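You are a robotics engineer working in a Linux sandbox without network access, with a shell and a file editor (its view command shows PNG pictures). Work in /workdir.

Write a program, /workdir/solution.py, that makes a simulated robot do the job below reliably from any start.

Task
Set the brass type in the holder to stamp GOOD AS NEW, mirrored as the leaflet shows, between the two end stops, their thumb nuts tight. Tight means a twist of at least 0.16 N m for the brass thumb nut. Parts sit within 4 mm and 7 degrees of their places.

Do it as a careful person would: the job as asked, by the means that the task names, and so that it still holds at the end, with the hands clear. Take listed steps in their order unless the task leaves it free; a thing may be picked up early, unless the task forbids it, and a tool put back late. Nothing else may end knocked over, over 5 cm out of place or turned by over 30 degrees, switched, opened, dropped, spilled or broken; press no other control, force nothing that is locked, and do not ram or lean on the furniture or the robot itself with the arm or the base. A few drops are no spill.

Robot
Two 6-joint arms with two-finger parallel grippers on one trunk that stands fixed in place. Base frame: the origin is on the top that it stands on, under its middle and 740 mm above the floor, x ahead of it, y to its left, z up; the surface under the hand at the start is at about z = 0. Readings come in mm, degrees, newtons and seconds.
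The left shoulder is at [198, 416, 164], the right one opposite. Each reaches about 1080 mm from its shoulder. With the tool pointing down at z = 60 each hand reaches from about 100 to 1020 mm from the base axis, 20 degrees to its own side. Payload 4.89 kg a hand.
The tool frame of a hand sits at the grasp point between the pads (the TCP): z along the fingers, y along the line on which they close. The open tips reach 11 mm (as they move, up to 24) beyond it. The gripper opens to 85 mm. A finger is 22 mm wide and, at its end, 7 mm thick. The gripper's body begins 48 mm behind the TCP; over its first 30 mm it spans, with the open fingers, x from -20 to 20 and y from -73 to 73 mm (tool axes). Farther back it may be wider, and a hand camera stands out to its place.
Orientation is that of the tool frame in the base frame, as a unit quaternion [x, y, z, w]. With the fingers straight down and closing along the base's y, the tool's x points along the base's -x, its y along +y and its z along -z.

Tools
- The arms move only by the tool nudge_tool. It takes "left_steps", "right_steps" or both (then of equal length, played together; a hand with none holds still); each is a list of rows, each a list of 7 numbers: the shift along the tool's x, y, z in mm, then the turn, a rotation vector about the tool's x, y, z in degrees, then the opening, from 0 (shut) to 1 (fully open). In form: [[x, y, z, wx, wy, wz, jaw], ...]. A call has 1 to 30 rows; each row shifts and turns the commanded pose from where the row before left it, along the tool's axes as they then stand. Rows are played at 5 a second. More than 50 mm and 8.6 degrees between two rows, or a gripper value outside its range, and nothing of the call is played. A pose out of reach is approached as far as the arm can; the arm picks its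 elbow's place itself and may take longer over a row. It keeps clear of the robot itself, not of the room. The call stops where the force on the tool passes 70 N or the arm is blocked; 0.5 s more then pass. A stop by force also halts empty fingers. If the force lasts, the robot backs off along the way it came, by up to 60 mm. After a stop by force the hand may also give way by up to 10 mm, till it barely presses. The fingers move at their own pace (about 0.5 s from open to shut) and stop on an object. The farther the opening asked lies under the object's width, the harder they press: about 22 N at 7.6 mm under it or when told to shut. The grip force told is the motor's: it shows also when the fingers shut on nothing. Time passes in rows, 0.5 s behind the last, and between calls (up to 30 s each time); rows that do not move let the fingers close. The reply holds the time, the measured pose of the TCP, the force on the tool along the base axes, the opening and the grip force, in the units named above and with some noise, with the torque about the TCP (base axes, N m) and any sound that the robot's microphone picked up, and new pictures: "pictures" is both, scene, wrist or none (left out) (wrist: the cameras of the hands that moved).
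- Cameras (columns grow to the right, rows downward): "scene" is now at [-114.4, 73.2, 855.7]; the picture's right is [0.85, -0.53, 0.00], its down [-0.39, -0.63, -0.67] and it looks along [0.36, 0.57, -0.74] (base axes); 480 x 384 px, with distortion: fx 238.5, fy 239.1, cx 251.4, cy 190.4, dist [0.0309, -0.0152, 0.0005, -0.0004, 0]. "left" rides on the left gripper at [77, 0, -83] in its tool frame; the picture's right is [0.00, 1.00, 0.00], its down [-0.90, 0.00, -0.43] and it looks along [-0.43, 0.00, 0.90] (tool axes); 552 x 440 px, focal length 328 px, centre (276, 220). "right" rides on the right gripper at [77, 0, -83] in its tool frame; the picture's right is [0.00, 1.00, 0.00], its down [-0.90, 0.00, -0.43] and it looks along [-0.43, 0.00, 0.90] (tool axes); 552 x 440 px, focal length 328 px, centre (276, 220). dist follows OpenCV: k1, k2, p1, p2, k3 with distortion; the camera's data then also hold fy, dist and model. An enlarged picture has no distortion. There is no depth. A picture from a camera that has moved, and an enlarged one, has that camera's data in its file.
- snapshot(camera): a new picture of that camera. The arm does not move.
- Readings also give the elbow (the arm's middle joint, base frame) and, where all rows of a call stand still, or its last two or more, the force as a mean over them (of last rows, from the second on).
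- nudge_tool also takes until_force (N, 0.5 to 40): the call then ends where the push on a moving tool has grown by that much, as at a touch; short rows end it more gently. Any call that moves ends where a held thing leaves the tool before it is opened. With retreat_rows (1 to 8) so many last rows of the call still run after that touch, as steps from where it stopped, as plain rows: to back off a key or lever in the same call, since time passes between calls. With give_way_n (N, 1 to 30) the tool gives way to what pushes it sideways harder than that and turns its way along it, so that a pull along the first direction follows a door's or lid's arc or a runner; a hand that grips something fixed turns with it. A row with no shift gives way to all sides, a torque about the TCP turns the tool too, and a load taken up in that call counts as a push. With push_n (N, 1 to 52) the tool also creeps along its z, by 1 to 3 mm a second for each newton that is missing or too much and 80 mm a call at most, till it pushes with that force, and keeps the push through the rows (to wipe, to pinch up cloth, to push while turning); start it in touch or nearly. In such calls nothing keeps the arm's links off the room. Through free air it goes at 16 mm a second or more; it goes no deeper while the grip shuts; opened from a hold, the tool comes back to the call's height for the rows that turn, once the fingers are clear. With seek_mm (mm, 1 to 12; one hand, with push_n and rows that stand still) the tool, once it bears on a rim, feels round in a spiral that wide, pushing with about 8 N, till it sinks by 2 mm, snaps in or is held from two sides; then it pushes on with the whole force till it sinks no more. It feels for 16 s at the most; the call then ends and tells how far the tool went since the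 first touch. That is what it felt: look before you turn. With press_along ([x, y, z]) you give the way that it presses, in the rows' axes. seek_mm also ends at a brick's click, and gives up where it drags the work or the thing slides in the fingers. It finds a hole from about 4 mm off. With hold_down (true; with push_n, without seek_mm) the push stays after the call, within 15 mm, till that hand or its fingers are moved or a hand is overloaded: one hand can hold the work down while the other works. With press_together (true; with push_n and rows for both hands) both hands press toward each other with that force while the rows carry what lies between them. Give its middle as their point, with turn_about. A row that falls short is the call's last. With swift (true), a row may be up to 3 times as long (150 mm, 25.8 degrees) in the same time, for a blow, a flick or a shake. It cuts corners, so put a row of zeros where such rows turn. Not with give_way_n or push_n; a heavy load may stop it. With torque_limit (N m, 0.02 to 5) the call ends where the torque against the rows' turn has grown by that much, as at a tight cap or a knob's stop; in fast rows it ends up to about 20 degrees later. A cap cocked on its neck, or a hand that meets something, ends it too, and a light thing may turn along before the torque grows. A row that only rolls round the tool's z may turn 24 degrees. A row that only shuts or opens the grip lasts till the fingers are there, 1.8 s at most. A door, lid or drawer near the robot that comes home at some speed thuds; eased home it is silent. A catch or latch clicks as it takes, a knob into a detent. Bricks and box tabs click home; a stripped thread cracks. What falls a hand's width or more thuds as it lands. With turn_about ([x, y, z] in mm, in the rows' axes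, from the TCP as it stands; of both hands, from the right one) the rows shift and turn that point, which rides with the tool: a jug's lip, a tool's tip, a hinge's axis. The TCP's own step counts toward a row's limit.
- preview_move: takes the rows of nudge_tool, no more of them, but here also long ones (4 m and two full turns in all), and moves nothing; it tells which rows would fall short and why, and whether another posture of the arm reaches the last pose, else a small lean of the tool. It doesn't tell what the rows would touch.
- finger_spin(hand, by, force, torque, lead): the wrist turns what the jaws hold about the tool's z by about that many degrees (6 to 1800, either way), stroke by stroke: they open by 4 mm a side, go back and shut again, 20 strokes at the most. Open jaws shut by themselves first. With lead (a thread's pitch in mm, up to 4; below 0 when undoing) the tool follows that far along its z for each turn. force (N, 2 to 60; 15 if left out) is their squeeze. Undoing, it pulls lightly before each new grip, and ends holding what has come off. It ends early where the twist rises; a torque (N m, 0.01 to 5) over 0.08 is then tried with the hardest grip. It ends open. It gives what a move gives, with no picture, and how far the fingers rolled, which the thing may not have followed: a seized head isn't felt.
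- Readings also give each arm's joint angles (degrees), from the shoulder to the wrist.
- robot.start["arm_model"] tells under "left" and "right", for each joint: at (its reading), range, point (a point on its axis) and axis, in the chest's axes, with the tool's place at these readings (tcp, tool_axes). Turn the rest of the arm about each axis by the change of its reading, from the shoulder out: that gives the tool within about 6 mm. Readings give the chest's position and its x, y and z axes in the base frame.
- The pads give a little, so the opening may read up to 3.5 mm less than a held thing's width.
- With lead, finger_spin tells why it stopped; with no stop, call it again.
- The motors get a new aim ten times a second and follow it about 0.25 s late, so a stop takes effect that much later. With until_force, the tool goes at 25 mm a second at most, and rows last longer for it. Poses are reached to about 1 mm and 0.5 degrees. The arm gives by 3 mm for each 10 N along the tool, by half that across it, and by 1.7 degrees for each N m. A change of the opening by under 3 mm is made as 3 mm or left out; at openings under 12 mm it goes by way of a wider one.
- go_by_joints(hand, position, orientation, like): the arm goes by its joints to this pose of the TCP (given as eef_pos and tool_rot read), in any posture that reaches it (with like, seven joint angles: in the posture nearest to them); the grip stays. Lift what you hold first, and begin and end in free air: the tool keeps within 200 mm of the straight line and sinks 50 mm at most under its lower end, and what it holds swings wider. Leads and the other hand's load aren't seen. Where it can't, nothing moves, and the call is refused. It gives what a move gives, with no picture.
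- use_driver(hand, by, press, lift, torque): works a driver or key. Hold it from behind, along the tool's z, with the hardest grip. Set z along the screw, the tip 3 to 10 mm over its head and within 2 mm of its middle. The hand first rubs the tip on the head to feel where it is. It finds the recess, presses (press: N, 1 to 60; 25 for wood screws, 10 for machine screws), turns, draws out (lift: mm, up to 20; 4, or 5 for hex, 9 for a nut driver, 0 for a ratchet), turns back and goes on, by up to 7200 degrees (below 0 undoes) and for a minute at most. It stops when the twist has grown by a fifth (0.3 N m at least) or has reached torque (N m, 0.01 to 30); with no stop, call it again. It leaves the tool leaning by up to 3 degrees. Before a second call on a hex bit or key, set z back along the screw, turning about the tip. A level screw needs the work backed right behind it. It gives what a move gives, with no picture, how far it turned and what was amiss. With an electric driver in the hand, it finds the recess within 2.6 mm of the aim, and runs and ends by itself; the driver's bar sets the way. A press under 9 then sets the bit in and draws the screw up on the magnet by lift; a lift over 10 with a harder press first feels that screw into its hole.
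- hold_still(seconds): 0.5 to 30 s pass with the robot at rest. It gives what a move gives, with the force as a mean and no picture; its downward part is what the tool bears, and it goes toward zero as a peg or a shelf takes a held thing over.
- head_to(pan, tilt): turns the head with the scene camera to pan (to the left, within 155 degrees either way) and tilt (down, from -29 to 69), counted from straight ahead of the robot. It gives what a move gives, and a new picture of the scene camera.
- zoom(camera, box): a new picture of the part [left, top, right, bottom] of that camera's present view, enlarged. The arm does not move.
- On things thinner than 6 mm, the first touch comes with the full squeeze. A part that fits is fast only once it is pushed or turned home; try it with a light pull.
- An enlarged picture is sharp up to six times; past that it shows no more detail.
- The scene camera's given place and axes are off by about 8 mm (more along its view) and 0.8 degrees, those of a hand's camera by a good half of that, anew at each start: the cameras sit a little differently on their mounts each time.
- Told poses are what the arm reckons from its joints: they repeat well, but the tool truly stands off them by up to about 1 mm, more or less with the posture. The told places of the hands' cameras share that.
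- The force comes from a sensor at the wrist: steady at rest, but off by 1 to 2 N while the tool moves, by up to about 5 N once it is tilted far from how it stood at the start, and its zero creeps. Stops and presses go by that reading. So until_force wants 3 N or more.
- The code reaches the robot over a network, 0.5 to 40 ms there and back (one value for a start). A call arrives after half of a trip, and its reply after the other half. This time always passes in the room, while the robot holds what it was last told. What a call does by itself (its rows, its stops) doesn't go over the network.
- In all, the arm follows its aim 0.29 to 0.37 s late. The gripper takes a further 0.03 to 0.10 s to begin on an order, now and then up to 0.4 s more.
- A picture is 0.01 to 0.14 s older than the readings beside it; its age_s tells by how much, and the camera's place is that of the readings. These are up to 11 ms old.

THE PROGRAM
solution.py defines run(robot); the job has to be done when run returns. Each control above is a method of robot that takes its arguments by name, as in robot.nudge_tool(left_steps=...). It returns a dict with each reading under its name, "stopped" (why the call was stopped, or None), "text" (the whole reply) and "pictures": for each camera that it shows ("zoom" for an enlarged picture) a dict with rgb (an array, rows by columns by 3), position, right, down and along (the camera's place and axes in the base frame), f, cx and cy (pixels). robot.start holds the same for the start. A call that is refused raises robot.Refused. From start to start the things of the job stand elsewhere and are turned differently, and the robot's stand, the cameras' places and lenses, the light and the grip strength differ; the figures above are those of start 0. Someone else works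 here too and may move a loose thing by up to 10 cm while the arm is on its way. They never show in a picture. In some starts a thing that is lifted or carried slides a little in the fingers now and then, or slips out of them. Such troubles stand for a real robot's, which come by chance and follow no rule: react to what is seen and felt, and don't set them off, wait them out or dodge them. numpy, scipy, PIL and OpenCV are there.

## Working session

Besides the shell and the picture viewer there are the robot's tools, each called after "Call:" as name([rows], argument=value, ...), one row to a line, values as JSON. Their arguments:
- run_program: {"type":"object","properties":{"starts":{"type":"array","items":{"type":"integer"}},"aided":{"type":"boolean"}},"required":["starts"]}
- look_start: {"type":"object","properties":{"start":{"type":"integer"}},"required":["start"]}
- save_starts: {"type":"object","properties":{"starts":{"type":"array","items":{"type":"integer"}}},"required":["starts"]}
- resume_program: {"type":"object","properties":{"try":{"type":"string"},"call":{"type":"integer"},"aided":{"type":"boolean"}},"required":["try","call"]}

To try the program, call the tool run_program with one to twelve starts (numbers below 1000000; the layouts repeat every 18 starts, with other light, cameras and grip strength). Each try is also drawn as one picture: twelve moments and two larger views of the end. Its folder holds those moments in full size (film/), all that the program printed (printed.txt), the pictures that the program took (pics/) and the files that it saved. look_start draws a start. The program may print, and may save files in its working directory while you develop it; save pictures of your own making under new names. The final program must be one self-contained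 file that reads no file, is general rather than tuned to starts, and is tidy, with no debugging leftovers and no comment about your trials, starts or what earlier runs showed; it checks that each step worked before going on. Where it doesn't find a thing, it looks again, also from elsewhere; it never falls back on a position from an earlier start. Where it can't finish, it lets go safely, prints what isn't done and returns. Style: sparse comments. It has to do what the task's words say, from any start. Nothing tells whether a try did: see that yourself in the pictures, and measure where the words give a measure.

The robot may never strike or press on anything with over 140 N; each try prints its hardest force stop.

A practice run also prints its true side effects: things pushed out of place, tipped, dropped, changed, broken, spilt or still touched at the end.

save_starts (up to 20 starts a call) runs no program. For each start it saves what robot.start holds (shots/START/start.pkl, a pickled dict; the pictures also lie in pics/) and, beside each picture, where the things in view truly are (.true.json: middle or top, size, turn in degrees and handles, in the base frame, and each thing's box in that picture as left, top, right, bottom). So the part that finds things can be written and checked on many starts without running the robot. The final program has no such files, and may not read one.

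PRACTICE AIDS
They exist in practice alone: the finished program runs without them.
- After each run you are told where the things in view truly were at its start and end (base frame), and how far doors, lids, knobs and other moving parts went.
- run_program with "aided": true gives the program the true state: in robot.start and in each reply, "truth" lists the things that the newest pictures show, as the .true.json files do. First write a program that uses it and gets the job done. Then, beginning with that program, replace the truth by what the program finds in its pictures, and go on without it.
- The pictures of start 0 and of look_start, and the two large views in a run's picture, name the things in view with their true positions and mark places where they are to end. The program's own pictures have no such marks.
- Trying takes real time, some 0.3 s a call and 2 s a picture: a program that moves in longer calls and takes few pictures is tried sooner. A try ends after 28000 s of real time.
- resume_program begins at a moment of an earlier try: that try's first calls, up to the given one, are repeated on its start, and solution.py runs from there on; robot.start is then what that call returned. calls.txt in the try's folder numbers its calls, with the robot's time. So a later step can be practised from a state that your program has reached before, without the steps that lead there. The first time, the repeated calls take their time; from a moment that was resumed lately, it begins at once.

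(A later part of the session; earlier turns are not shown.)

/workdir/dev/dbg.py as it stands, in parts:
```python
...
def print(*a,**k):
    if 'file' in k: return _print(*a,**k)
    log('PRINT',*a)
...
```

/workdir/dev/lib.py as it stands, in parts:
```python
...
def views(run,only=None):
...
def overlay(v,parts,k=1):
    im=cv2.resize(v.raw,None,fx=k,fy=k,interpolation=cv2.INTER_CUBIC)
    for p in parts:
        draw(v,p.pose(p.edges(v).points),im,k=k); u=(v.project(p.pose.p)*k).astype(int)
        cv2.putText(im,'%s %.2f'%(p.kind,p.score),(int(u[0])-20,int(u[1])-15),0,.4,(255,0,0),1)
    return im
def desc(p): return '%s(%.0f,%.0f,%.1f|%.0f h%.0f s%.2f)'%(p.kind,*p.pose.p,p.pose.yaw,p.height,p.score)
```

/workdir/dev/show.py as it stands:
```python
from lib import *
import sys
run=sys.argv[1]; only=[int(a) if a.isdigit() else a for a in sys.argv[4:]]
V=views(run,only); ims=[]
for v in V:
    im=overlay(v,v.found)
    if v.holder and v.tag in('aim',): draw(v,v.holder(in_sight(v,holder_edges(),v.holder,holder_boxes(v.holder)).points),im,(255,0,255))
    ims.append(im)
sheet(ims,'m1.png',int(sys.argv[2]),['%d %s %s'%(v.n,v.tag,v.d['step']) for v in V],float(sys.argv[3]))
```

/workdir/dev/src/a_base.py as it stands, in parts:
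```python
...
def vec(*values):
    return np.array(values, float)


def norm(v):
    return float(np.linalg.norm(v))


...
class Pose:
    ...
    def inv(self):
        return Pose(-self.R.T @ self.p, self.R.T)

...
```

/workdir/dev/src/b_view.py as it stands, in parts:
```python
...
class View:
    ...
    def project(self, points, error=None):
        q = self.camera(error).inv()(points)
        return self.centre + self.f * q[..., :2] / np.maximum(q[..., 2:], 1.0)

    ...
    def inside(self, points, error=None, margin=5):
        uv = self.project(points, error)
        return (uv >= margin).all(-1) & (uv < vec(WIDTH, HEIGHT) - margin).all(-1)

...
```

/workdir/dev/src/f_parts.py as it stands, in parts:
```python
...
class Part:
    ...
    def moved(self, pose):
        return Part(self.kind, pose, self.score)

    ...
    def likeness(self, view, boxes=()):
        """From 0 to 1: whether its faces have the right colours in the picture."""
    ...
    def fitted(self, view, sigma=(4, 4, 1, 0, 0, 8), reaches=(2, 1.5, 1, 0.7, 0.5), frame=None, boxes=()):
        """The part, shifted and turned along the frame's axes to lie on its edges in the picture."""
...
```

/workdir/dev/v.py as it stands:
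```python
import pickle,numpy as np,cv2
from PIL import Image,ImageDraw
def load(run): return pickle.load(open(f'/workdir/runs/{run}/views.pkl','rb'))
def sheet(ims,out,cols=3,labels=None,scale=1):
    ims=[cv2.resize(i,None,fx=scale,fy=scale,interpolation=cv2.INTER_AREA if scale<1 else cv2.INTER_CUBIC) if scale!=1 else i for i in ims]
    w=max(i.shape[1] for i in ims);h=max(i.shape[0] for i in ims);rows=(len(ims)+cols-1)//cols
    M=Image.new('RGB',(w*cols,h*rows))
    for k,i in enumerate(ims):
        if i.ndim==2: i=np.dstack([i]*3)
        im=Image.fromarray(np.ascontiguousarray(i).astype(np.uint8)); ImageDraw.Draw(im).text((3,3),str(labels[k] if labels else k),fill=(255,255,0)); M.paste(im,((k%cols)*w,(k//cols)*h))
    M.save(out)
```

View /workdir/dev/m1.png

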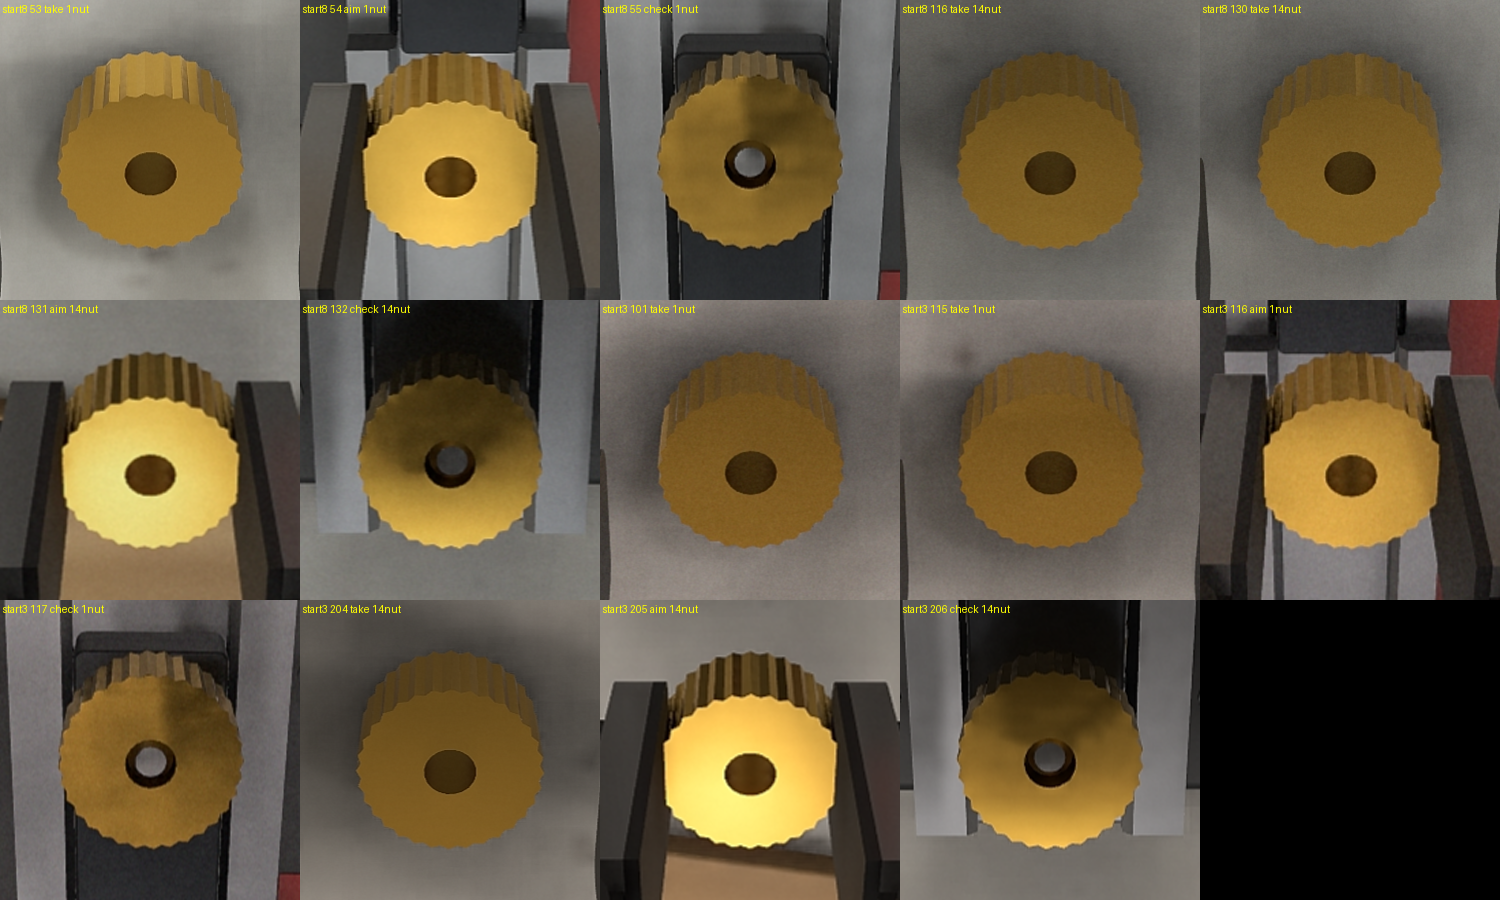

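```bash
cd /workdir; python3 - <<'E'
import json,glob
f=sorted(glob.glob('shots/8/pics/*right*.true.json')+glob.glob('shots/8/*right*.true.json'))[0]
d=json.load(open(f))
L=d if isinstance(d,list) else d.get('things',d)
for t in L:
    if 'nut' in str(t) or 'stop' in str(t): print(t)
E
sed -n '540,575p' runs/016_start8/calls.txt | tr '\n' ';'; grep -h "^ *[0-9]* lower" -B0 runs/01[256]*/log.txt | wc -l; for f in runs/01[256]*/log.txt; do echo $f $(awk '/== step/{s=$4} /lower/{if(s~/nut/)printf "%s:%s ",s,$3} /slipped/{if(s~/nut/)printf "SLIP "}' $f); done
```

```text
{'name': 'black end stop', 'centre': [427.0, -2.0, 6.0], 'size': [50.0, 21.0, 11.0], 'yaw': -112.0, 'tilt': 0, 'foot_top_z': [0.0, 11.0], 'box': [439, 29, 493, 68]}
{'name': 'black end stop', 'centre': [419.0, 176.0, 6.0], 'size': [50.0, 21.0, 11.0], 'yaw': 100.0, 'tilt': 0, 'foot_top_z': [0.0, 11.0]}
{'name': 'brass thumb nut', 'centre': [356.0, 180.0, 6.0], 'size': [23.0, 22.0, 11.0], 'yaw': -10.0, 'tilt': 0, 'foot_top_z': [0.0, 11.0]}
{'name': 'brass thumb nut', 'centre': [406.0, 119.0, 6.0], 'size': [23.0, 22.0, 11.0], 'yaw': -77.0, 'tilt': 0, 'foot_top_z': [0.0, 11.0]}
540 733.5 s nudge_tool;541 733.5 s zoom;542 733.5 s preview_move;543 736.9 s nudge_tool;544 736.9 s zoom;545 737.0 s preview_move;546 740.4 s nudge_tool;547 740.4 s zoom;548 740.5 s preview_move;549 747.1 s nudge_tool;550 753.7 s nudge_tool;551 754.5 s nudge_tool;552 754.6 s zoom;553 759.1 s nudge_tool;554 759.1 s preview_move;555 759.2 s preview_move;556 765.8 s nudge_tool;557 766.8 s nudge_tool;558 766.8 s zoom;559 767.2 s preview_move;560 767.2 s preview_move;561 768.6 s nudge_tool;562 768.6 s zoom;563 770.5 s nudge_tool;564 772.1 s nudge_tool;565 773.5 s nudge_tool;566 773.6 s preview_move;567 773.6 s preview_move;568 776.6 s nudge_tool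;569 776.6 s zoom;570 777.7 s nudge_tool;571 779.0 s nudge_tool;572 783.2 s nudge_tool;573 844.3 s finger_spin;574 903.2 s finger_spin;575 972.5 s finger_spin;421
runs/012_start11/log.txt 1nut:1.0
runs/012_start3/log.txt 1nut:4.4
runs/012_start4/log.txt 1nut:1.7
runs/012_start8/log.txt 1nut:1.6
runs/015_start0/log.txt 1nut:5.1 14nut:1.3
runs/015_start11/log.txt 1nut:4.9 14nut:0.9
runs/015_start3/log.txt 1nut:2.3
runs/015_start4/log.txt 1nut:1.7 14nut:5.8 SLIP
runs/015_start6/log.txt 1nut:4.0 14nut:1.8
runs/015_start8/log.txt 1nut:1.2
runs/016_start10/log.txt 1nut:0.5 14nut:4.8
runs/016_start14/log.txt 1nut:19.0 1nut:3.9
runs/016_start15/log.txt 1nut:1.4 14nut:1.1
runs/016_start16/log.txt 1nut:1.2 14nut:0.7
runs/016_start17/log.txt 1nut:4.5
runs/016_start3/log.txt SLIP 1nut:1.5 14nut:-4.9
runs/016_start8/log.txt 1nut:1.2 SLIP 14nut:-4.4
```

```bash
cd /workdir; sed -n '/step 13stop/,$p' runs/016_start10/log.txt | head -64| cut -c1-150; echo; sed -n '/step 1nut/,/step 2G/p' runs/016_start14/log.txt | cut -c1-150
```

```text
 831 == step 13stop
 831 plan right  (450.4,83.7,30.1|-81,0.0) 33.0 -> (258.9,220.1,52.1|270,0.0) 
 833 look v123 stop(450.4,83.7,5.2|-171 h11 s0.68) -> stop(451.3,82.1,4.9|-172 h11 s0.64)
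 833 plan right  (451.3,82.1,30.1|-82,0.0) 33.0 -> (258.9,220.1,52.1|270,0.0) 
 838 took v124 20.6 [-0.4  0.  24.7] s0.68 [ 0.2 -0.1 -0.7]
 842 held [-0.7  0.  25.7] s0.58 [-0.3  0.   1.  -0.  -0.2  0.1]
 842 holder v125 [259.   99.7   0. ] -0.0 share 0.89 [ 0.1  0.1 -0.2 -0. ]
 847 lower 19.6 [ 0.3  0.3 19.6] [-0.4  0.1  0.6]
 864 seek [256.2 220.1  72.6]
 867 held [-0.9 -0.  25.6] s0.59 [-0.2 -0.  -0.1 -0.  -1.7 -0. ]
 867 holder v126 [259.1  99.8   0. ] -0.0 share 0.93 [ 0.1  0.1 -0.1  0. ]
 871 lower 19.4 [ 0.3  0.5 19.4] [-0.5  0.6  1.2]
 888 seek [258.1 218.4  71.8]
 891 held [-0.8 -0.  26.4] s0.59 [ 0.1 -0.   0.8 -0.   0.9  0. ]
 891 holder v127 [258.9  99.9   0. ] -0.0 share 0.94 [-0.1  0.  -0.1 -0. ]
 896 lower 19.5 [ 0.2 -0.2 19.5] [0.5 0.5 0.8]
 913 seek [255.8 219.   73.2]
 913 PRINT the stop does not go down into its place
 923 released (338.8,123.9,31.1|-90,1.3)
 925 plan right  (339.0,124.1,30.1|270,0.0) 33.0 -> (258.9,220.1,52.1|270,0.0) 
 926 look v129 stop(339.0,124.1,5.5|-180 h11 s1.00) -> stop(338.8,123.8,4.5|-180 h11 s0.64)
 926 plan right  (338.8,123.8,30.1|-90,0.0) 33.0 -> (258.9,220.1,52.1|270,0.0) 
 931 took v130 20.6 [-0.5  0.  25.6] s0.70 [ 0.   0.1 -0.8]
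 935 held [-0.8 -0.  26.7] s0.59 [-0.3 -0.   1.1 -0.  -0.2  0. ]
 935 holder v131 [259.   99.7   0. ] -0.0 share 0.90 [ 0.  -0.1 -0.1  0. ]
 940 lower 19.6 [-0.4  0.6 19.6] [0.  0.2 1.5]
 957 seek [258.6 223.1  73.5]
 960 held [-1.  -0.  26.7] s0.60 [-0.3  0.   0.  -0.  -2.1 -0. ]
 960 holder v132 [259.   99.7   0. ] -0.0 share 0.94 [ 0.  -0.  -0.3 -0. ]
 964 lower 19.5 [-0.2  0.5 19.5] [-0.6  0.7  1.5]
 981 seek [261.9 220.5  72.4]
 984 held [-1.1 -0.  25.7] s0.58 [-0.   0.  -1.  -0.  -3.3  0. ]
 984 holder v133 [259.1  99.9   0. ] -0.0 share 0.90 [ 0.1  0.2 -0.2  0. ]
 988 lower 19.4 [-0.4 -0.5 19.4] [0.4 0.8 0.2]
1006 seek [257.5 221.2  71.2]
1006 PRINT the stop does not go down into its place
1016 released (338.7,151.3,30.9|-90,5.6)
1017 plan right  (339.0,149.7,30.1|270,0.0) 33.0 -> (258.9,220.1,52.1|270,0.0) 
1018 look v135 stop(339.0,149.7,5.5|-180 h11 s1.00) -> stop(338.4,150.0,4.9|-0 h11 s0.87)
1018 plan right  (338.4,150.0,30.1|270,0.0) 33.0 -> (258.9,220.1,52.1|90,0.0) 
1024 took v136 20.6 [-0.4 -0.  24.4] s0.87 [ 0.3 -0.1 -0.6]
1028 STOP stopped in row 12 (right hand): the held thing left the tool; the commanded pose is now the measured one
1028 PRINT the stop slipped out of the fingers
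1034 search stop [325.9 192.1  68.1] -> stop(360.9,109.4,5.0|-63 h11 s1.00)
1034 plan right  (360.9,109.4,30.1|207,0.0) 33.0 -> (258.9,220.1,52.1|90,0.0) 
1040 look v145 stop(360.9,109.4,5.0|-63 h11 s1.00) -> stop(361.4,109.5,4.2|-62 h11 s0.82)
1040 plan right  (361.4,109.5,30.1|208,0.0) 33.0 -> (258.9,220.1,52.1|90,0.0) 
1045 took v146 20.6 [ 0.4 -0.  24.5] s0.91 [ 0.2 -0.  -1.1]
1050 held [ 0.4  0.1 25.3] s0.93 [-0.   0.1  0.8  0.   0.8  0.1]
1050 holder v147 [258.9  99.4   0. ] -0.0 share 0.88 [-0.2 -0.5 -0.2 -0. ]
1058 lower -0.7 [ 0.3  0.4 -0.7] [ 0.2 -0.3  1. ]
1060 released (259.0,220.4,52.1|90,-0.8)
1062 check v148 True stop(258.7,220.9,27.7|-180 h11 s0.51) [-0.2  1.2  0.2  0.   0.   0.4]
1062 == step 14nut
1064 plan right  (336.2,54.1,26.8|192,0.0) 35.3 -> (258.9,233.1,59.8|270,0.0) 
1068 look v149 nut(336.2,54.1,6.0|12 h11 s0.97) -> nut(335.6,53.8,6.7|12 h11 s0.94)
1068 plan right  (335.6,53.8,26.8|192,0.0) 35.3 -> (258.9,233.1,59.8|270,0.0) 
1073 took v150 23.1 [ 0.  -0.  21.2] s0.96 [ 0.5 -0.3  0.4]
1078 held [ 0.4 -0.  20.3] s0.76 [ 0.4 -0.  -0.9  0.  -0.4  0. ]
1078 holder v151 [258.8  99.8   0. ] -0.0 share 0.95 [-0.1  0.5 -0.3 -0. ]
1082 lower 4.8 [-0.3  0.7  4.8] [0.4 0.2 0.8]
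1089 STOP stopped in row 3 (right hand): it sank and bears again, or is held from two sides; the commanded pose is now the measured one
1089 seek [259.1 232.5  65.8]
1240 STOP the twist at the wrist rose to the torque asked for

 117 == step 1nut
 118 plan left F (392.5,572.5,26.8|192,0.0) 35.3 -> (260.0,467.1,59.8|-90,0.0) 
 122 look v44 nut(392.5,572.5,5.9|12 h11 s0.95) -> nut(391.0,570.3,6.8|-0 h11 s0.88)
 122 plan left F (391.0,570.3,26.8|180,0.0) 35.3 -> (260.0,467.1,59.8|-90,0.0) 
 128 took v45 22.8 [-0.5  0.  21.3] s0.84 [ 0.2 -0.3  0.5]
 142 held [ 0.   0.  20.3] s1.00 [ 0.5  0.  -1.   0.  -0.4 -0. ]
 142 holder v46 [258.2 600.    0. ] 0.2 share 0.95 [-0.4  0.6  0.   0. ]
 152 lower 19.0 [-0.3 10.3 19. ] [-0.2 -0.2 -0.6]
 164 seek [258.4 477.2  83.8]
 180 STOP the grip shut on nothing
 190 check v47 False nut(259.2,467.3,38.6|0 h11 s0.14) [ 0.5  0.6  0.1 -0.   0.  -0. ]
 212 parked left
 228 parked right
 269 parked left
 277 locate v48-51 [258.7 466.7  38.5] nut(260.7,478.9,42.9|-8 h21 s0.88) tilt 29
 277 locate v48-51 [258.7 466.7  38.5] space(260.2,481.0,41.2|-4 h24 s0.31) tilt 56
 277 PRINT the nut is not in its place
 277 plan right  (260.8,476.2,67.7|82,20.0) 35.3 -> (339.8,536.4,26.0|90,48.6) DETOUR
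 289 look v52 nut(260.7,478.9,42.9|-8 h21 s1.00) -> nut(260.9,479.3,43.1|-6 h21 s1.00)
 289 plan right  (261.2,476.6,67.9|83,20.0) 35.3 -> (339.8,536.4,26.0|90,48.6) DETOUR
 295 took v53 22.8 [-6.3  0.  25.2] s0.92 [-0.1  0.2  0.2]
 296 bar right (339.8,536.4,26.0|90,48.6)
 296 bar right (389.8,511.0,26.9|90,48.6)
 296 bar right (379.4,515.3,26.9|45,48.6)
 296 bar right (165.0,589.6,26.9|135,48.6)
 312 released (339.2,436.8,27.3|90,48.8)
 314 plan left F (331.1,601.9,26.8|168,0.0) 35.3 -> (260.0,467.1,59.8|-90,0.0) 
 323 parked right
 351 look v55 nut(331.1,601.9,5.9|78 h11 s0.95) -> nut(329.6,599.9,6.6|18 h11 s0.89)
 351 plan left F (329.6,599.9,26.8|168,0.0) 35.3 -> (260.0,467.1,59.8|-90,0.0) 
 351 bar left (260.0,467.1,59.8|-90,0.0)
 351 plan left F (339.2,451.6,26.8|90,0.0) 35.3 -> (260.0,467.1,59.8|90,0.0) 
 357 look v56 nut(339.2,451.6,5.5|-0 h11 s1.00) -> nut(339.6,452.7,6.8|-0 h11 s0.74)
 357 plan left F (339.6,452.7,26.8|120,0.0) 35.3 -> (260.0,467.1,59.8|90,0.0) 
 363 took v57 23.3 [-0.   0.  21.3] s0.94 [-0.3 -0.3  0.4]
 366 held [ 0.5  0.  20.4] s0.86 [ 0.6  0.  -0.9 -0.  -0.4 -0. ]
 366 holder v58 [258.5 599.5   0. ] 0.2 share 0.95 [ 0.2 -0.5 -0.1  0. ]
 371 lower 3.9 [0.2 0.3 3.9] [-1.2  1.1 -1.5]
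 376 STOP stopped in row 3 (left hand): it sank and bears again, or is held from two sides; the commanded pose is now the measured one
 376 seek [258.6 466.4  65.4]
 532 STOP the twist at the wrist rose to the torque asked for
 537 check v59 True nut(258.8,466.8,39.5|0 h11 s0.87) [-0.1  0.6  1.   0.   0.  -0. ]
 537 == step 2G
```

```bash
cd /workdir/dev; cat > ../solution.py <<'E'
def run(robot):
    r=robot.snapshot(camera='right')
    for t in r.get('truth',[])+robot.start.get('truth',[]):
        if 'nut' in t['name']: print(t)
E
python3 show.py 016_start10 4 0.65 123 124 125 129 130 135 136 147; sed -n '/step 4O/,$p' ../runs/016_start14/log.txt | head -12 | cut -c1-150; grep survey ../runs/016_start14/log.txt | tail -1;  sed -n '/step 9space/,$p' ../runs/016_start17/log.txt | head -40 | cut -c1-900
```

```text
 590 == step 4O
 590 FAILED plan no hand gets at the O at [217. 318.  19.]
 590 PRINT no hand gets at the O at [217. 318.  19.]
 590 FAILED plan no hand gets at the O at [217. 318.  19.]
 590 PRINT no hand gets at the O at [217. 318.  19.]
 590 FAILED plan no hand gets at the O at [217. 318.  19.]
 590 PRINT no hand gets at the O at [217. 318.  19.]
 590 FAILED plan no hand gets at the O at [217. 318.  19.]
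 590 PRINT no hand gets at the O at [217. 318.  19.]
 590 FAILED plan no hand gets at the O at [217. 318.  19.]
 590 PRINT no hand gets at the O at [217. 318.  19.]
 590 FAILED plan no hand gets at the O at [217. 318.  19.]
  73 survey space(345.6,687.1,9.5|31 h19 s0.84)3 S(323.6,309.2,19.7|-4 h23 s0.90)4 D(273.5,366.7,19.8|-4 h23 s1.09)4 E(281.6,326.0,19.6|38 h23 s0.94)4 L(381.2,359.3,19.7|-4 h23 s1.10)4 M(220.9,371.3,19.8|-4 h23 s0.92)4 O(217.1,317.7,19.5|-3 h23 s0.83)4 stop(355.2,495.8,5.2|59 h11 s0.97)3 space(177.9,688.4,9.5|-203 h19 s0.91)4 nut(392.5,572.5,5.9|12 h11 s0.95)5 nut(331.1,601.9,5.9|78 h11 s0.95)6 stop(399.6,729.6,5.1|-157 h11 s0.85)3 N(123.2,834.1,19.6|9 h23 s1.01)2 G(176.7,841.7,19.8|8 h23 s0.98)3 A(115.6,887.5,19.9|8 h23 s0.93)2 W(169.0,895.1,19.8|8 h23 s0.87)3 I(230.1,849.4,19.6|8 h23 s1.10)4 O(222.5,902.7,19.7|-172 h23 s0.92)3
 546 == step 9space
 571 parked right
 620 parked left
 635 survey space(300.5,552.5,18.5|-0 h21 s0.48)1 W(223.7,377.3,19.6|27 h23 s1.03)8 I(296.3,354.6,19.5|27 h23 s0.96)8 M(239.8,-140.9,19.8|7 h23 s0.94)7 stop(343.4,192.4,5.6|-193 h11 s0.97)6 E(298.6,-186.4,19.6|7 h23 s0.80)6 L(399.4,-119.6,19.6|7 h23 s0.75)5 nut(331.3,62.1,5.6|-102 h11 s0.95)11 nut(286.4,4.4,33.5|26 h23 s0.69)1 nut(293.9,-7.3,19.7|24 h23 s0.66)1 N(200.0,305.8,19.6|28 h23 s0.79)8 stop(223.8,226.2,37.5|0 h11 s0.48)1
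 635 plan right  (300.5,542.8,39.2|270,-25.0) 31.0 -> (339.2,115.6,31.2|270,-25.0) DETOUR
 642 look v127 space(300.5,552.5,18.5|-0 h21 s0.48) -> None
 642 plan right  (299.7,541.9,39.5|-89,-25.0) 31.0 -> (339.2,115.6,31.2|270,-25.0) DETOUR
 644 look v129 space(299.5,551.5,18.7|1 h21 s0.49) -> space(299.6,551.4,19.0|1 h21 s0.53)
 644 plan right  (299.8,541.7,39.7|-89,-25.0) 31.0 -> (339.2,115.6,31.2|270,-25.0) DETOUR
 653 FAILED take the grip on the space is wrong
 653 PRINT the grip on the space is wrong
 654 plan right  (299.8,541.7,39.7|-89,-25.0) 31.0 -> (339.2,115.6,31.2|270,-25.0) DETOUR
 656 look v132 space(299.6,551.4,19.0|1 h21 s0.53) -> None
 664 parked right
 708 locate v141-144 [299.  575.7  14. ] space(298.3,592.2,11.7|-180 h15 s0.41) tilt 81
 708 locate v141-144 [299.  575.7  14. ] nut(297.7,592.3,10.6|-221 h13 s0.19) tilt 174
 708 search space [299.6 551.4  19. ] -> space(298.3,592.2,11.7|-180 h15 s1.00)
 708 plan left  (298.4,592.2,34.5|-89,-0.0) 33.0 -> (339.2,121.5,28.5|270,-9.4) DETOUR
 716 look v145 space(298.3,592.2,11.7|-180 h15 s1.00) -> space(298.0,592.5,11.8|-180 h15 s1.00)
 716 plan left  (298.1,592.5,36.0|-88,-0.0) 33.0 -> (339.2,121.3,30.0|270,-9.4) DETOUR
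 721 took v146 21.8 [ 0.3 -0.  24.2] s0.58 [ 0.  -0.2  0. ]
 726 bar left (339.2,121.3,30.0|270,-9.4)
 727 bar left (364.2,96.7,30.0|270,-9.4)
 729 bar left (389.3,71.8,30.0|270,-9.4)
 731 bar left (389.4,46.8,30.0|270,-9.4)
 733 bar left (389.5,21.8,30.0|270,-9.4)
 734 bar left (339.5,-3.4,30.0|270,-9.4)
 734 PRINT there is no free spot for the space
 737 bar left (179.2,96.1,30.0|270,-9.4)
 739 bar left (179.3,71.1,30.0|270,-9.4)
 741 bar left (179.4,46.1,30.0|270,-9.4)
 743 bar left (179.1,146.1,30.0|270,-9.4)
 745 bar left (179.2,121.1,30.0|270,-9.4)
 753 bar left (179.2,103.5,30.0|90,-9.4)
 753 PRINT there is no free spot for the space
 754 bar left (179.2,128.5,30.0|90,-9.4)
 756 bar left (179.1,153.5,30.0|90,-9.4)
 764 bar left (364.6,-28.3,30.0|270,-9.4)
 768 bar left (175.4,149.8,30.0|180,-9.4)
 772 bar left (179.3,78.5,30.0|90,-9.4)
```

View /workdir/dev/m1.png

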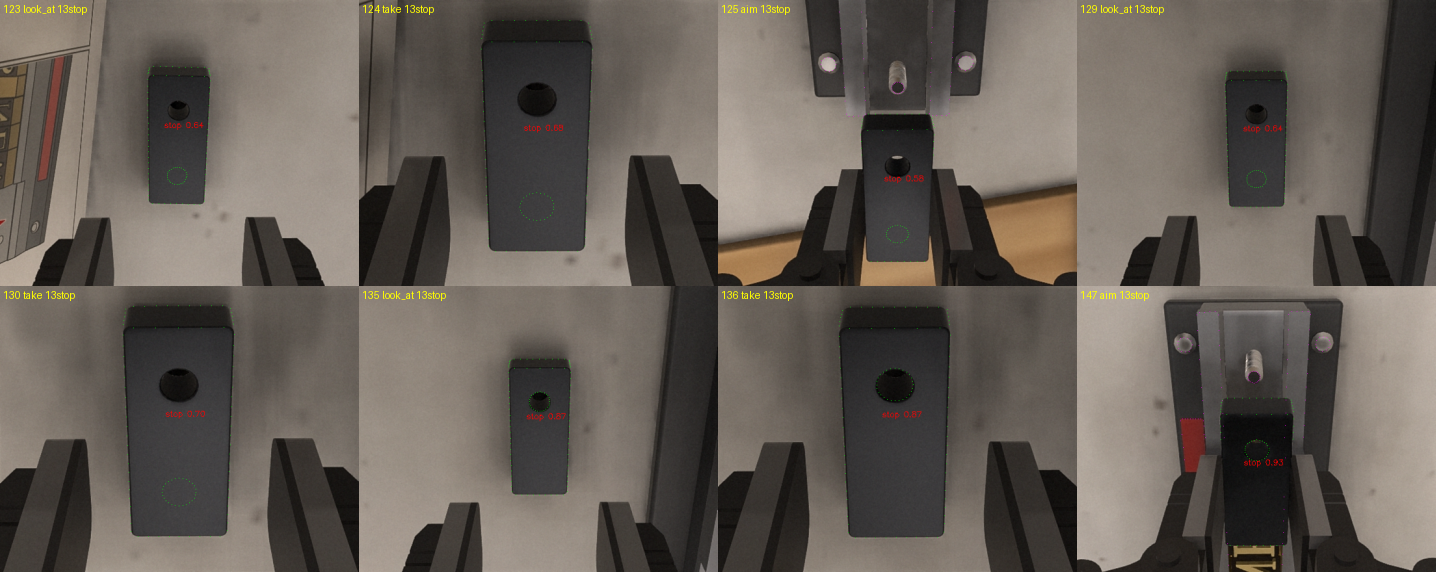

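Call:
resume_program(try="016_start8", call=561, aided=true)

```text
start 8: the program ran to its end; ended at 769 s after 1 calls; force stops 0; side effects: none; picture: runs/017_start8/film.png
truly, at the start (base frame, mm): letter g type middle [315.0, 336.0, 20.0], turned -93.0 degrees; letter o type middle [235.0, -172.0, 20.0], turned -100.0 degrees; letter o type middle [372.0, 386.0, 20.0], turned -93.0 degrees; letter d type middle [297.0, -129.0, 20.0], turned -100.0 degrees; blank type space middle [119.0, 250.0, 10.0], turned -124.0 degrees; letter a type middle [264.0, 393.0, 20.0], turned -93.0 degrees; letter s type middle [341.0, -191.0, 20.0], turned -100.0 degrees; blank type space middle [330.0, 98.0, 10.0], turned -71.0 degrees; letter n type middle [261.0, 339.0, 20.0], turned -93.0 degrees; letter e type middle [288.0, -182.0, 20.0], turned -100.0 degrees; letter w type middle [305.0, 403.0, 20.0], turned 138.0 degrees; black end stop middle [427.0, -2.0, 6.0], turned -112.0 degrees; black end stop middle [419.0, 176.0, 6.0], turned 100.0 degrees; brass thumb nut middle [356.0, 180.0, 6.0], turned -10.0 degrees; brass thumb nut middle [406.0, 119.0, 6.0], turned -77.0 degrees; leaflet middle [585.0, 139.0, 133.0], turned -90.0 degrees
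truly, at the end (base frame, mm): letter g type middle [259.0, 15.0, 34.0], turned -90.0 degrees; letter o type middle [259.0, 34.0, 34.0], turned -90.0 degrees; letter o type middle [259.0, 54.0, 34.0], turned 90.0 degrees; letter d type middle [259.0, 73.0, 34.0], turned -89.0 degrees; blank type space middle [259.0, 88.0, 32.0], turned -89.0 degrees; letter a type middle [259.0, 103.0, 34.0], turned -89.0 degrees; letter s type middle [259.0, 119.0, 34.0], turned -90.0 degrees; blank type space middle [259.0, 133.0, 32.0], turned -90.0 degrees; letter n type middle [259.0, 147.0, 34.0], turned -90.0 degrees; letter e type middle [259.0, 162.0, 34.0], turned -90.0 degrees; letter w type middle [259.0, 182.0, 34.0], turned -90.0 degrees; black end stop middle [259.0, -20.0, 28.0], turned -90.0 degrees; black end stop middle [259.0, 220.0, 28.0], turned 90.0 degrees; brass thumb nut middle [381.0, 219.0, 6.0], turned -73.0 degrees; brass thumb nut middle [259.0, -33.0, 38.0], turned 6.0 degrees; letter i type middle [369.0, 333.0, 20.0], turned -93.0 degrees
{'name': 'brass thumb nut', 'centre': [381.0, 219.0, 6.0], 'size': [23.0, 22.0, 11.0], 'yaw': -73.0, 'tilt': 180, 'foot_top_z': [0.0, 11.0]}
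{'name': 'brass thumb nut', 'centre': [259.0, -33.0, 38.0], 'size': [23.0, 22.0, 11.0], 'yaw': 6.0, 'tilt': 0, 'foot_top_z': [33.0, 44.0]}
{'name': 'brass thumb nut', 'centre': [381.0, 219.0, 6.0], 'size': [23.0, 22.0, 11.0], 'yaw': -73.0, 'tilt': 180, 'foot_top_z': [0.0, 11.0]}
{'name': 'brass thumb nut', 'centre': [259.0, -33.0, 38.0], 'size': [23.0, 22.0, 11.0], 'yaw': 6.0, 'tilt': 0, 'foot_top_z': [33.0, 44.0]}
```

```bash
cd /workdir; python3 - <<'E'
import json,glob
for s in range(18):
    seen={}
    for f in glob.glob(f'shots/{s}/**/*.true.json',recursive=True):
        d=json.load(open(f)); L=d if isinstance(d,list) else d.get('things',d)
        for t in L:
            if t['name'] in('blank type space',) or (t.get('tilt') and any(k in t['name'] for k in('type','nut','stop'))): seen[str(t['centre'])]=(t['name'][:12],t['centre'],t['tilt'])
    print(s,list(seen.values()))
E
sed -n '/step 9space/,/step 10N/p' runs/016_start15/log.txt | cut -c1-150; grep -h " look v" runs/01[56]*/log.txt | sed -E 's/.*-> ([A-Za-z]+)\(.* s([0-9.]+)\)/\1 \2/' | awk '$1=="space"||$1=="nut"||$1=="stop"{a[$1]=a[$1]" "$2} END{for(k in a)print k,a[k]}'; cd dev; python3 - <<'E'
from lib import *
V=views('016_start17',['look_over'])
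sel=[v for v in V if v.inside(vec(293,-8,18),margin=30)]
ims=[];names=[]
for v in sel[:5]+sel[-5:]:
    u=v.project(vec(293,-8,18)); im=cv2.getRectSubPix(v.raw,(120,120),tuple(map(float,u))); ims.append(cv2.resize(im,(280,280),interpolation=cv2.INTER_CUBIC)); names.append('%d %s'%(v.n,[desc(p)[:5]+'%.2f'%p.score for p in v.found if norm(p.pose.p-[293,-8,18])<25]))
for v in views('016_start15',[79,80,81,82,83]):
    ims.append(cv2.resize(overlay(v,v.found),(350,280))[:,35:315]); names.append(str(v.n))
sheet(ims,'m1.png',5,names,1)
E
```

```text
0 [('blank type s', [163.0, 686.0, 10.0], 0), ('blank type s', [331.0, 664.0, 10.0], 0)]
1 [('blank type s', [154.0, 228.0, 10.0], 0), ('blank type s', [131.0, 123.0, 10.0], 0)]
2 [('blank type s', [410.0, 131.0, 10.0], 0), ('blank type s', [396.0, 43.0, 10.0], 0)]
3 [('blank type s', [462.0, 65.0, 10.0], 0), ('blank type s', [164.0, 112.0, 10.0], 0)]
4 [('blank type s', [434.0, 493.0, 10.0], 0), ('blank type s', [201.0, 67.0, 10.0], 0)]
5 [('blank type s', [124.0, 250.0, 10.0], 0), ('blank type s', [148.0, -160.0, 10.0], 0)]
6 [('blank type s', [254.0, 176.0, 11.0], 90), ('blank type s', [495.0, 296.0, 10.0], 0)]
7 [('blank type s', [405.0, 69.0, 10.0], 0)]
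8 [('blank type s', [119.0, 250.0, 10.0], 0), ('blank type s', [330.0, 98.0, 10.0], 0)]
9 [('blank type s', [236.0, 311.0, 10.0], 0), ('blank type s', [373.0, 156.0, 10.0], 0)]
10 [('blank type s', [317.0, 180.0, 6.0], 90), ('blank type s', [433.0, -231.0, 18.0], 0)]
11 [('blank type s', [414.0, 110.0, 10.0], 0), ('blank type s', [432.0, 25.0, 10.0], 0)]
12 [('blank type s', [282.0, 292.0, 10.0], 0), ('blank type s', [337.0, -252.0, 10.0], 0)]
13 [('blank type s', [350.0, 264.0, 10.0], 0)]
14 [('blank type s', [176.0, 687.0, 10.0], 0), ('blank type s', [345.0, 686.0, 10.0], 0)]
15 [('blank type s', [242.0, 490.0, 10.0], 0), ('blank type s', [446.0, 339.0, 10.0], 0)]
16 [('blank type s', [411.0, 627.0, 10.0], 0), ('blank type s', [323.0, 562.0, 10.0], 0)]
17 []
 475 == step 9space
 475 plan right  (247.4,485.5,32.0|128,20.0) 31.0 -> (388.9,343.0,32.0|90,20.0) DETOUR
 486 parked left
 495 look v72 space(242.6,491.6,10.5|38 h21 s0.50) -> space(241.8,490.4,9.1|38 h19 s0.73)
 495 plan left F (237.8,495.5,36.3|128,0.0) 33.0 -> (309.0,389.4,58.3|90,0.0) 
 495 plan left F (237.8,495.5,36.3|128,0.0) 33.0 -> (309.0,389.4,58.3|90,0.0) 
 501 parked right
 520 bar left (237.8,495.5,36.3|128,0.0)
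 520 plan left F (245.9,485.3,36.3|128,0.0) 33.0 -> (309.0,389.4,58.3|270,0.0) 
 520 bar left (245.9,485.3,36.3|128,0.0)
 520 plan left F (245.9,485.3,36.3|-52,0.0) 33.0 -> (309.0,389.4,58.3|90,0.0) 
 520 bar left (245.9,485.3,36.3|-52,0.0)
 520 plan left F (237.8,495.5,36.3|-52,0.0) 33.0 -> (309.0,389.4,58.3|270,0.0) 
 520 bar left (237.8,495.5,36.3|-52,0.0)
 520 plan left F (241.8,490.4,38.1|218,0.0) 24.0 -> (388.9,350.8,38.5|270,-0.0) DETOUR
 523 bar left (241.8,490.4,38.1|218,0.0)
 523 plan left F (241.8,490.4,38.1|38,0.0) 24.0 -> (388.9,350.8,38.5|270,0.0) DETOUR
 526 look v73 space(241.8,490.4,9.1|38 h19 s0.73) -> space(241.5,490.3,9.1|38 h19 s0.81)
 526 plan left F (241.5,490.3,36.6|38,-0.0) 24.0 -> (388.9,350.8,37.0|270,0.0) DETOUR
 532 took v74 12.0 [ 0.4  0.  27.2] s0.95 [ 0.1 -0.  -0.1]
 546 released (389.4,351.4,36.0|270,0.2)
 547 plan left F (383.0,351.0,36.3|180,0.0) 33.0 -> (309.0,389.4,58.3|90,0.0) 
 563 look v76 space(389.5,350.9,9.5|-90 h19 s1.00) -> space(389.8,351.3,8.9|-90 h19 s0.89)
 563 plan left F (383.3,351.3,36.3|180,0.0) 33.0 -> (309.0,389.4,58.3|90,0.0) 
 569 took v77 20.9 [-5.9 -0.  26.9] s0.94 [-0.1 -0.3 -0.4]
 574 held [-8.7 -0.  30.5] s0.52 [-0.2  0.   0.1 -0.  -0.3  0. ]
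 574 holder v78 [309.  350.8   0. ] -0.0 share 1.00 [ 0.   0.  -0.2  0. ]
 583 lower -3.6 [ 0.2 -0.1 -3.6] [-0.2 -1.1  0.5]
 586 released (309.0,391.4,59.3|90,0.1)
 588 check v79 False space(309.0,381.0,31.7|-0 h19 s0.23) [ 0.  -2.   0.2  0.  -0.  -0.3]
 622 locate v80-83 [309.  382.9  31.5] space(308.8,385.9,31.3|0 h19 s0.72) tilt 179
 622 locate v80-83 [309.  382.9  31.5] nut(308.4,386.5,34.3|-85 h24 s0.37) tilt 87
 622 PRINT the space is not in its place
 622 plan left  (308.8,392.4,58.3|-90,0.0) 33.0 -> (309.0,389.4,58.3|270,0.0) 
 632 look v84 space(308.8,385.9,31.3|0 h19 s1.00) -> space(308.7,385.8,31.3|-0 h19 s1.00)
 632 plan left  (308.7,392.3,58.3|270,0.0) 33.0 -> (309.0,389.4,58.3|270,0.0) 
 637 took v85 20.9 [ 6.3  0.  26.2] s0.69 [ 0. -0. -0.]
 640 held [ 5.9 -0.  26.8] s0.88 [-0.4 -0.   0.6 -0.  -0.7 -0. ]
 640 holder v86 [309.  350.2   0. ] 0.0 share 0.96 [0.1 0.  0.1 0. ]
 647 lower -0.4 [ 0.3  0.1 -0.4] [ 0.3 -0.4  1. ]
 651 released (308.5,388.4,58.7|-90,0.6)
 653 check v87 True space(308.5,381.9,31.3|0 h19 s0.58) [-0.4 -0.4 -0.2  0.  -0.   0. ]
 653 == step 10N
nut  0.88 0.97 0.88 0.89 0.88 0.88 0.88 0.80 1.00 0.81 0.91 0.90 0.85 0.94 0.88 1.00 0.89 0.74 0.89 0.87 0.97 0.87 0.85 0.90 0.89 0.89 1.00 1.00 1.00 1.00 1.00 1.00 1.00 1.00 1.00 1.00 1.00 1.00 1.00 0.88 0.94 0.88 1.00 1.00 1.00 1.00 1.00 1.00 1.00 1.00 1.00 1.00 1.00 1.00
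space  0.96 0.98 0.81 0.78 0.81 0.96 0.82 1.00 0.93 0.97 0.83 0.91 0.84 0.80 0.91 0.83 0.89 0.86 0.73 0.81 0.89 1.00 0.89 0.97 0.86 0.53 1.00 0.90 0.79 0.85 0.86 0.78 0.84
stop  0.89 0.88 0.91 0.85 0.89 0.89 0.83 0.90 0.89 0.90 0.82 0.84 0.64 0.64 0.87 0.82 0.90 0.82 0.91 0.83 0.83 0.87 0.90 0.85 0.83 0.83 0.82 0.85 0.87 0.81
```

View /workdir/dev/m1.png

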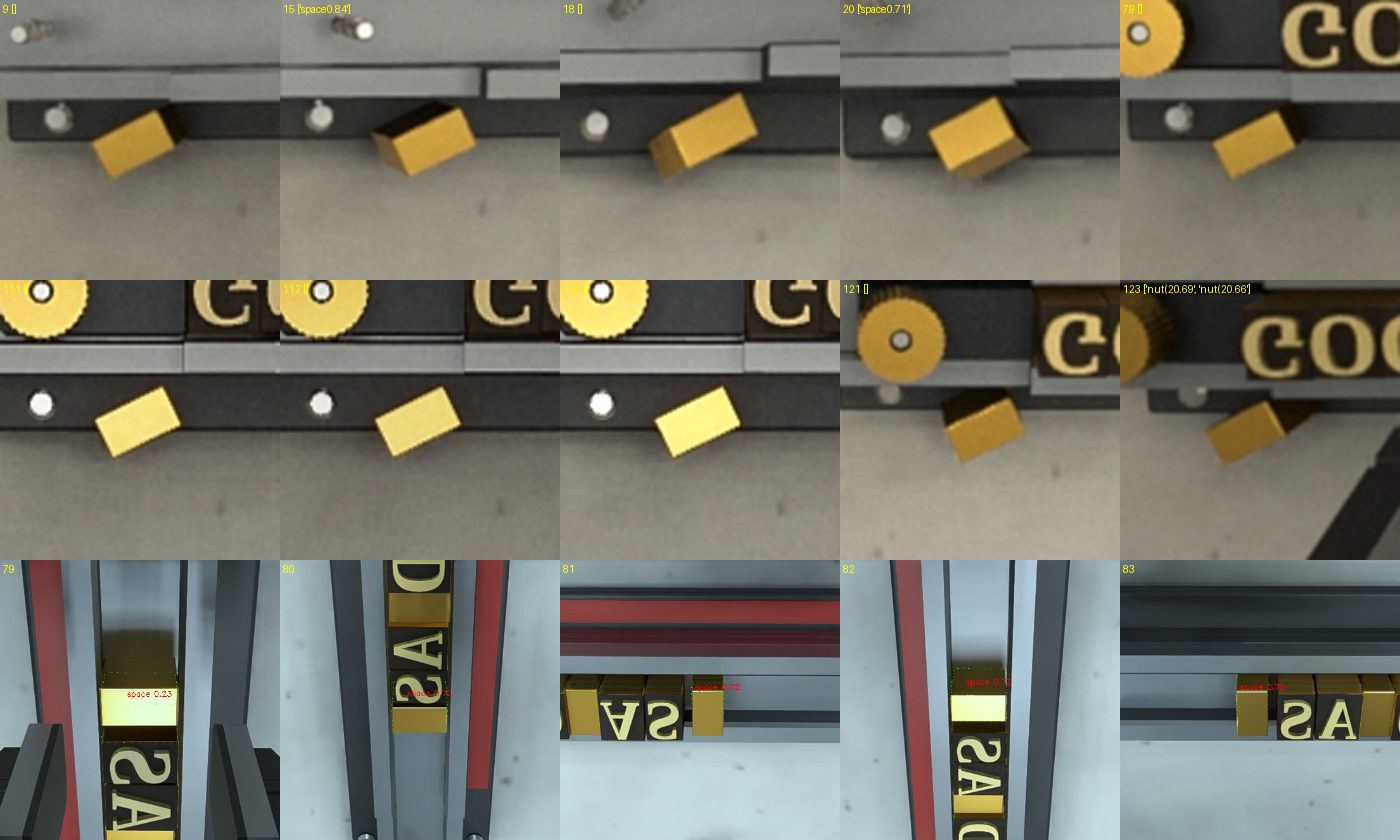

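```bash
cd /workdir/dev
python3 - <<'E'
from lib import *
v=views('016_start15',[78])[0]
p=v.found[0]
true=p.moved(v.tool*Pose([-5.9,0,26.9],(v.tool.inv()*p.pose).R))
f=true.fitted(v,(2.5,.3,1.5,.3,5,.5),frame=v.tool.R); print(desc(f),v.tool.inv()(f.pose.p),f.likeness(v),p.likeness(v))
ims=[v.raw,overlay(v,[p]),overlay(v,[f])]; names=['raw','chosen','near']
for w in views('016_start3',list(range(48,60))):
    if w.inside(vec(379,216,5),margin=20):
        print(w.n,w.tag,[desc(q) for q in w.found if norm(q.pose.p-[379,216,5])<30]); ims.append(overlay(w,w.found)); names.append(str(w.n))
sheet(ims[:9],'m1.png',3,names[:9],.8)
E
grep -h " look v" ../runs/01[56]*/log.txt | sed -E 's/.*-> ([A-Za-z]+)\(.* s([0-9.]+)\)/\1 \2/' | awk 'length($1)==1{print $2}' | sort -n | head -5 | tr '\n' ' '; grep -h " held " ../runs/01[56]*/log.txt | sed -E 's/.* s([0-9.]+) .*/\1/' | sort -n | head -12 | tr '\n' ' '; grep -h " held " ../runs/01[56]*/log.txt | python3 -c "
import sys,re
for l in sys.stdin:
    x=[float(a) for a in re.findall(r'\[(.*?)\]',l)[1].split()]
    if abs(x[0])>1.2 or abs(x[2])>2 or abs(x[4])>3.5: print(l.strip())"
```

```text
space(309,383,64.2|0 h20 s0.35) [-6.03634566e+00 -2.78420612e-06  2.72081598e+01] 0.9121179580688477 0.9255946278572083
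50 look_over ['stop(380,216,5.6|-190 h11 s0.87)']
51 look_over ['stop(380,216,5.5|-190 h11 s0.85)']
52 look_over []
53 look_over []
56 look_round ['stop(379,216,4.6|2 h25 s0.23)']
57 look_round ['stop(379,216,4.6|2 h25 s0.23)']
58 look_round ['stop(379,216,4.6|2 h25 s0.23)']
59 look_round ['stop(379,216,4.6|2 h25 s0.23)']
0.67 0.72 0.73 0.74 0.81 0.46 0.46 0.48 0.48 0.49 0.50 0.50 0.51 0.51 0.52 0.52 0.52 Traceback (most recent call last):
  File "<string>", line 4, in <module>
    x=[float(a) for a in re.findall(r'\[(.*?)\]',l)[1].split()]
                         ~~~~~~~~~~~~~~~~~~~~~~~~~~^^^
IndexError: list index out of range
```

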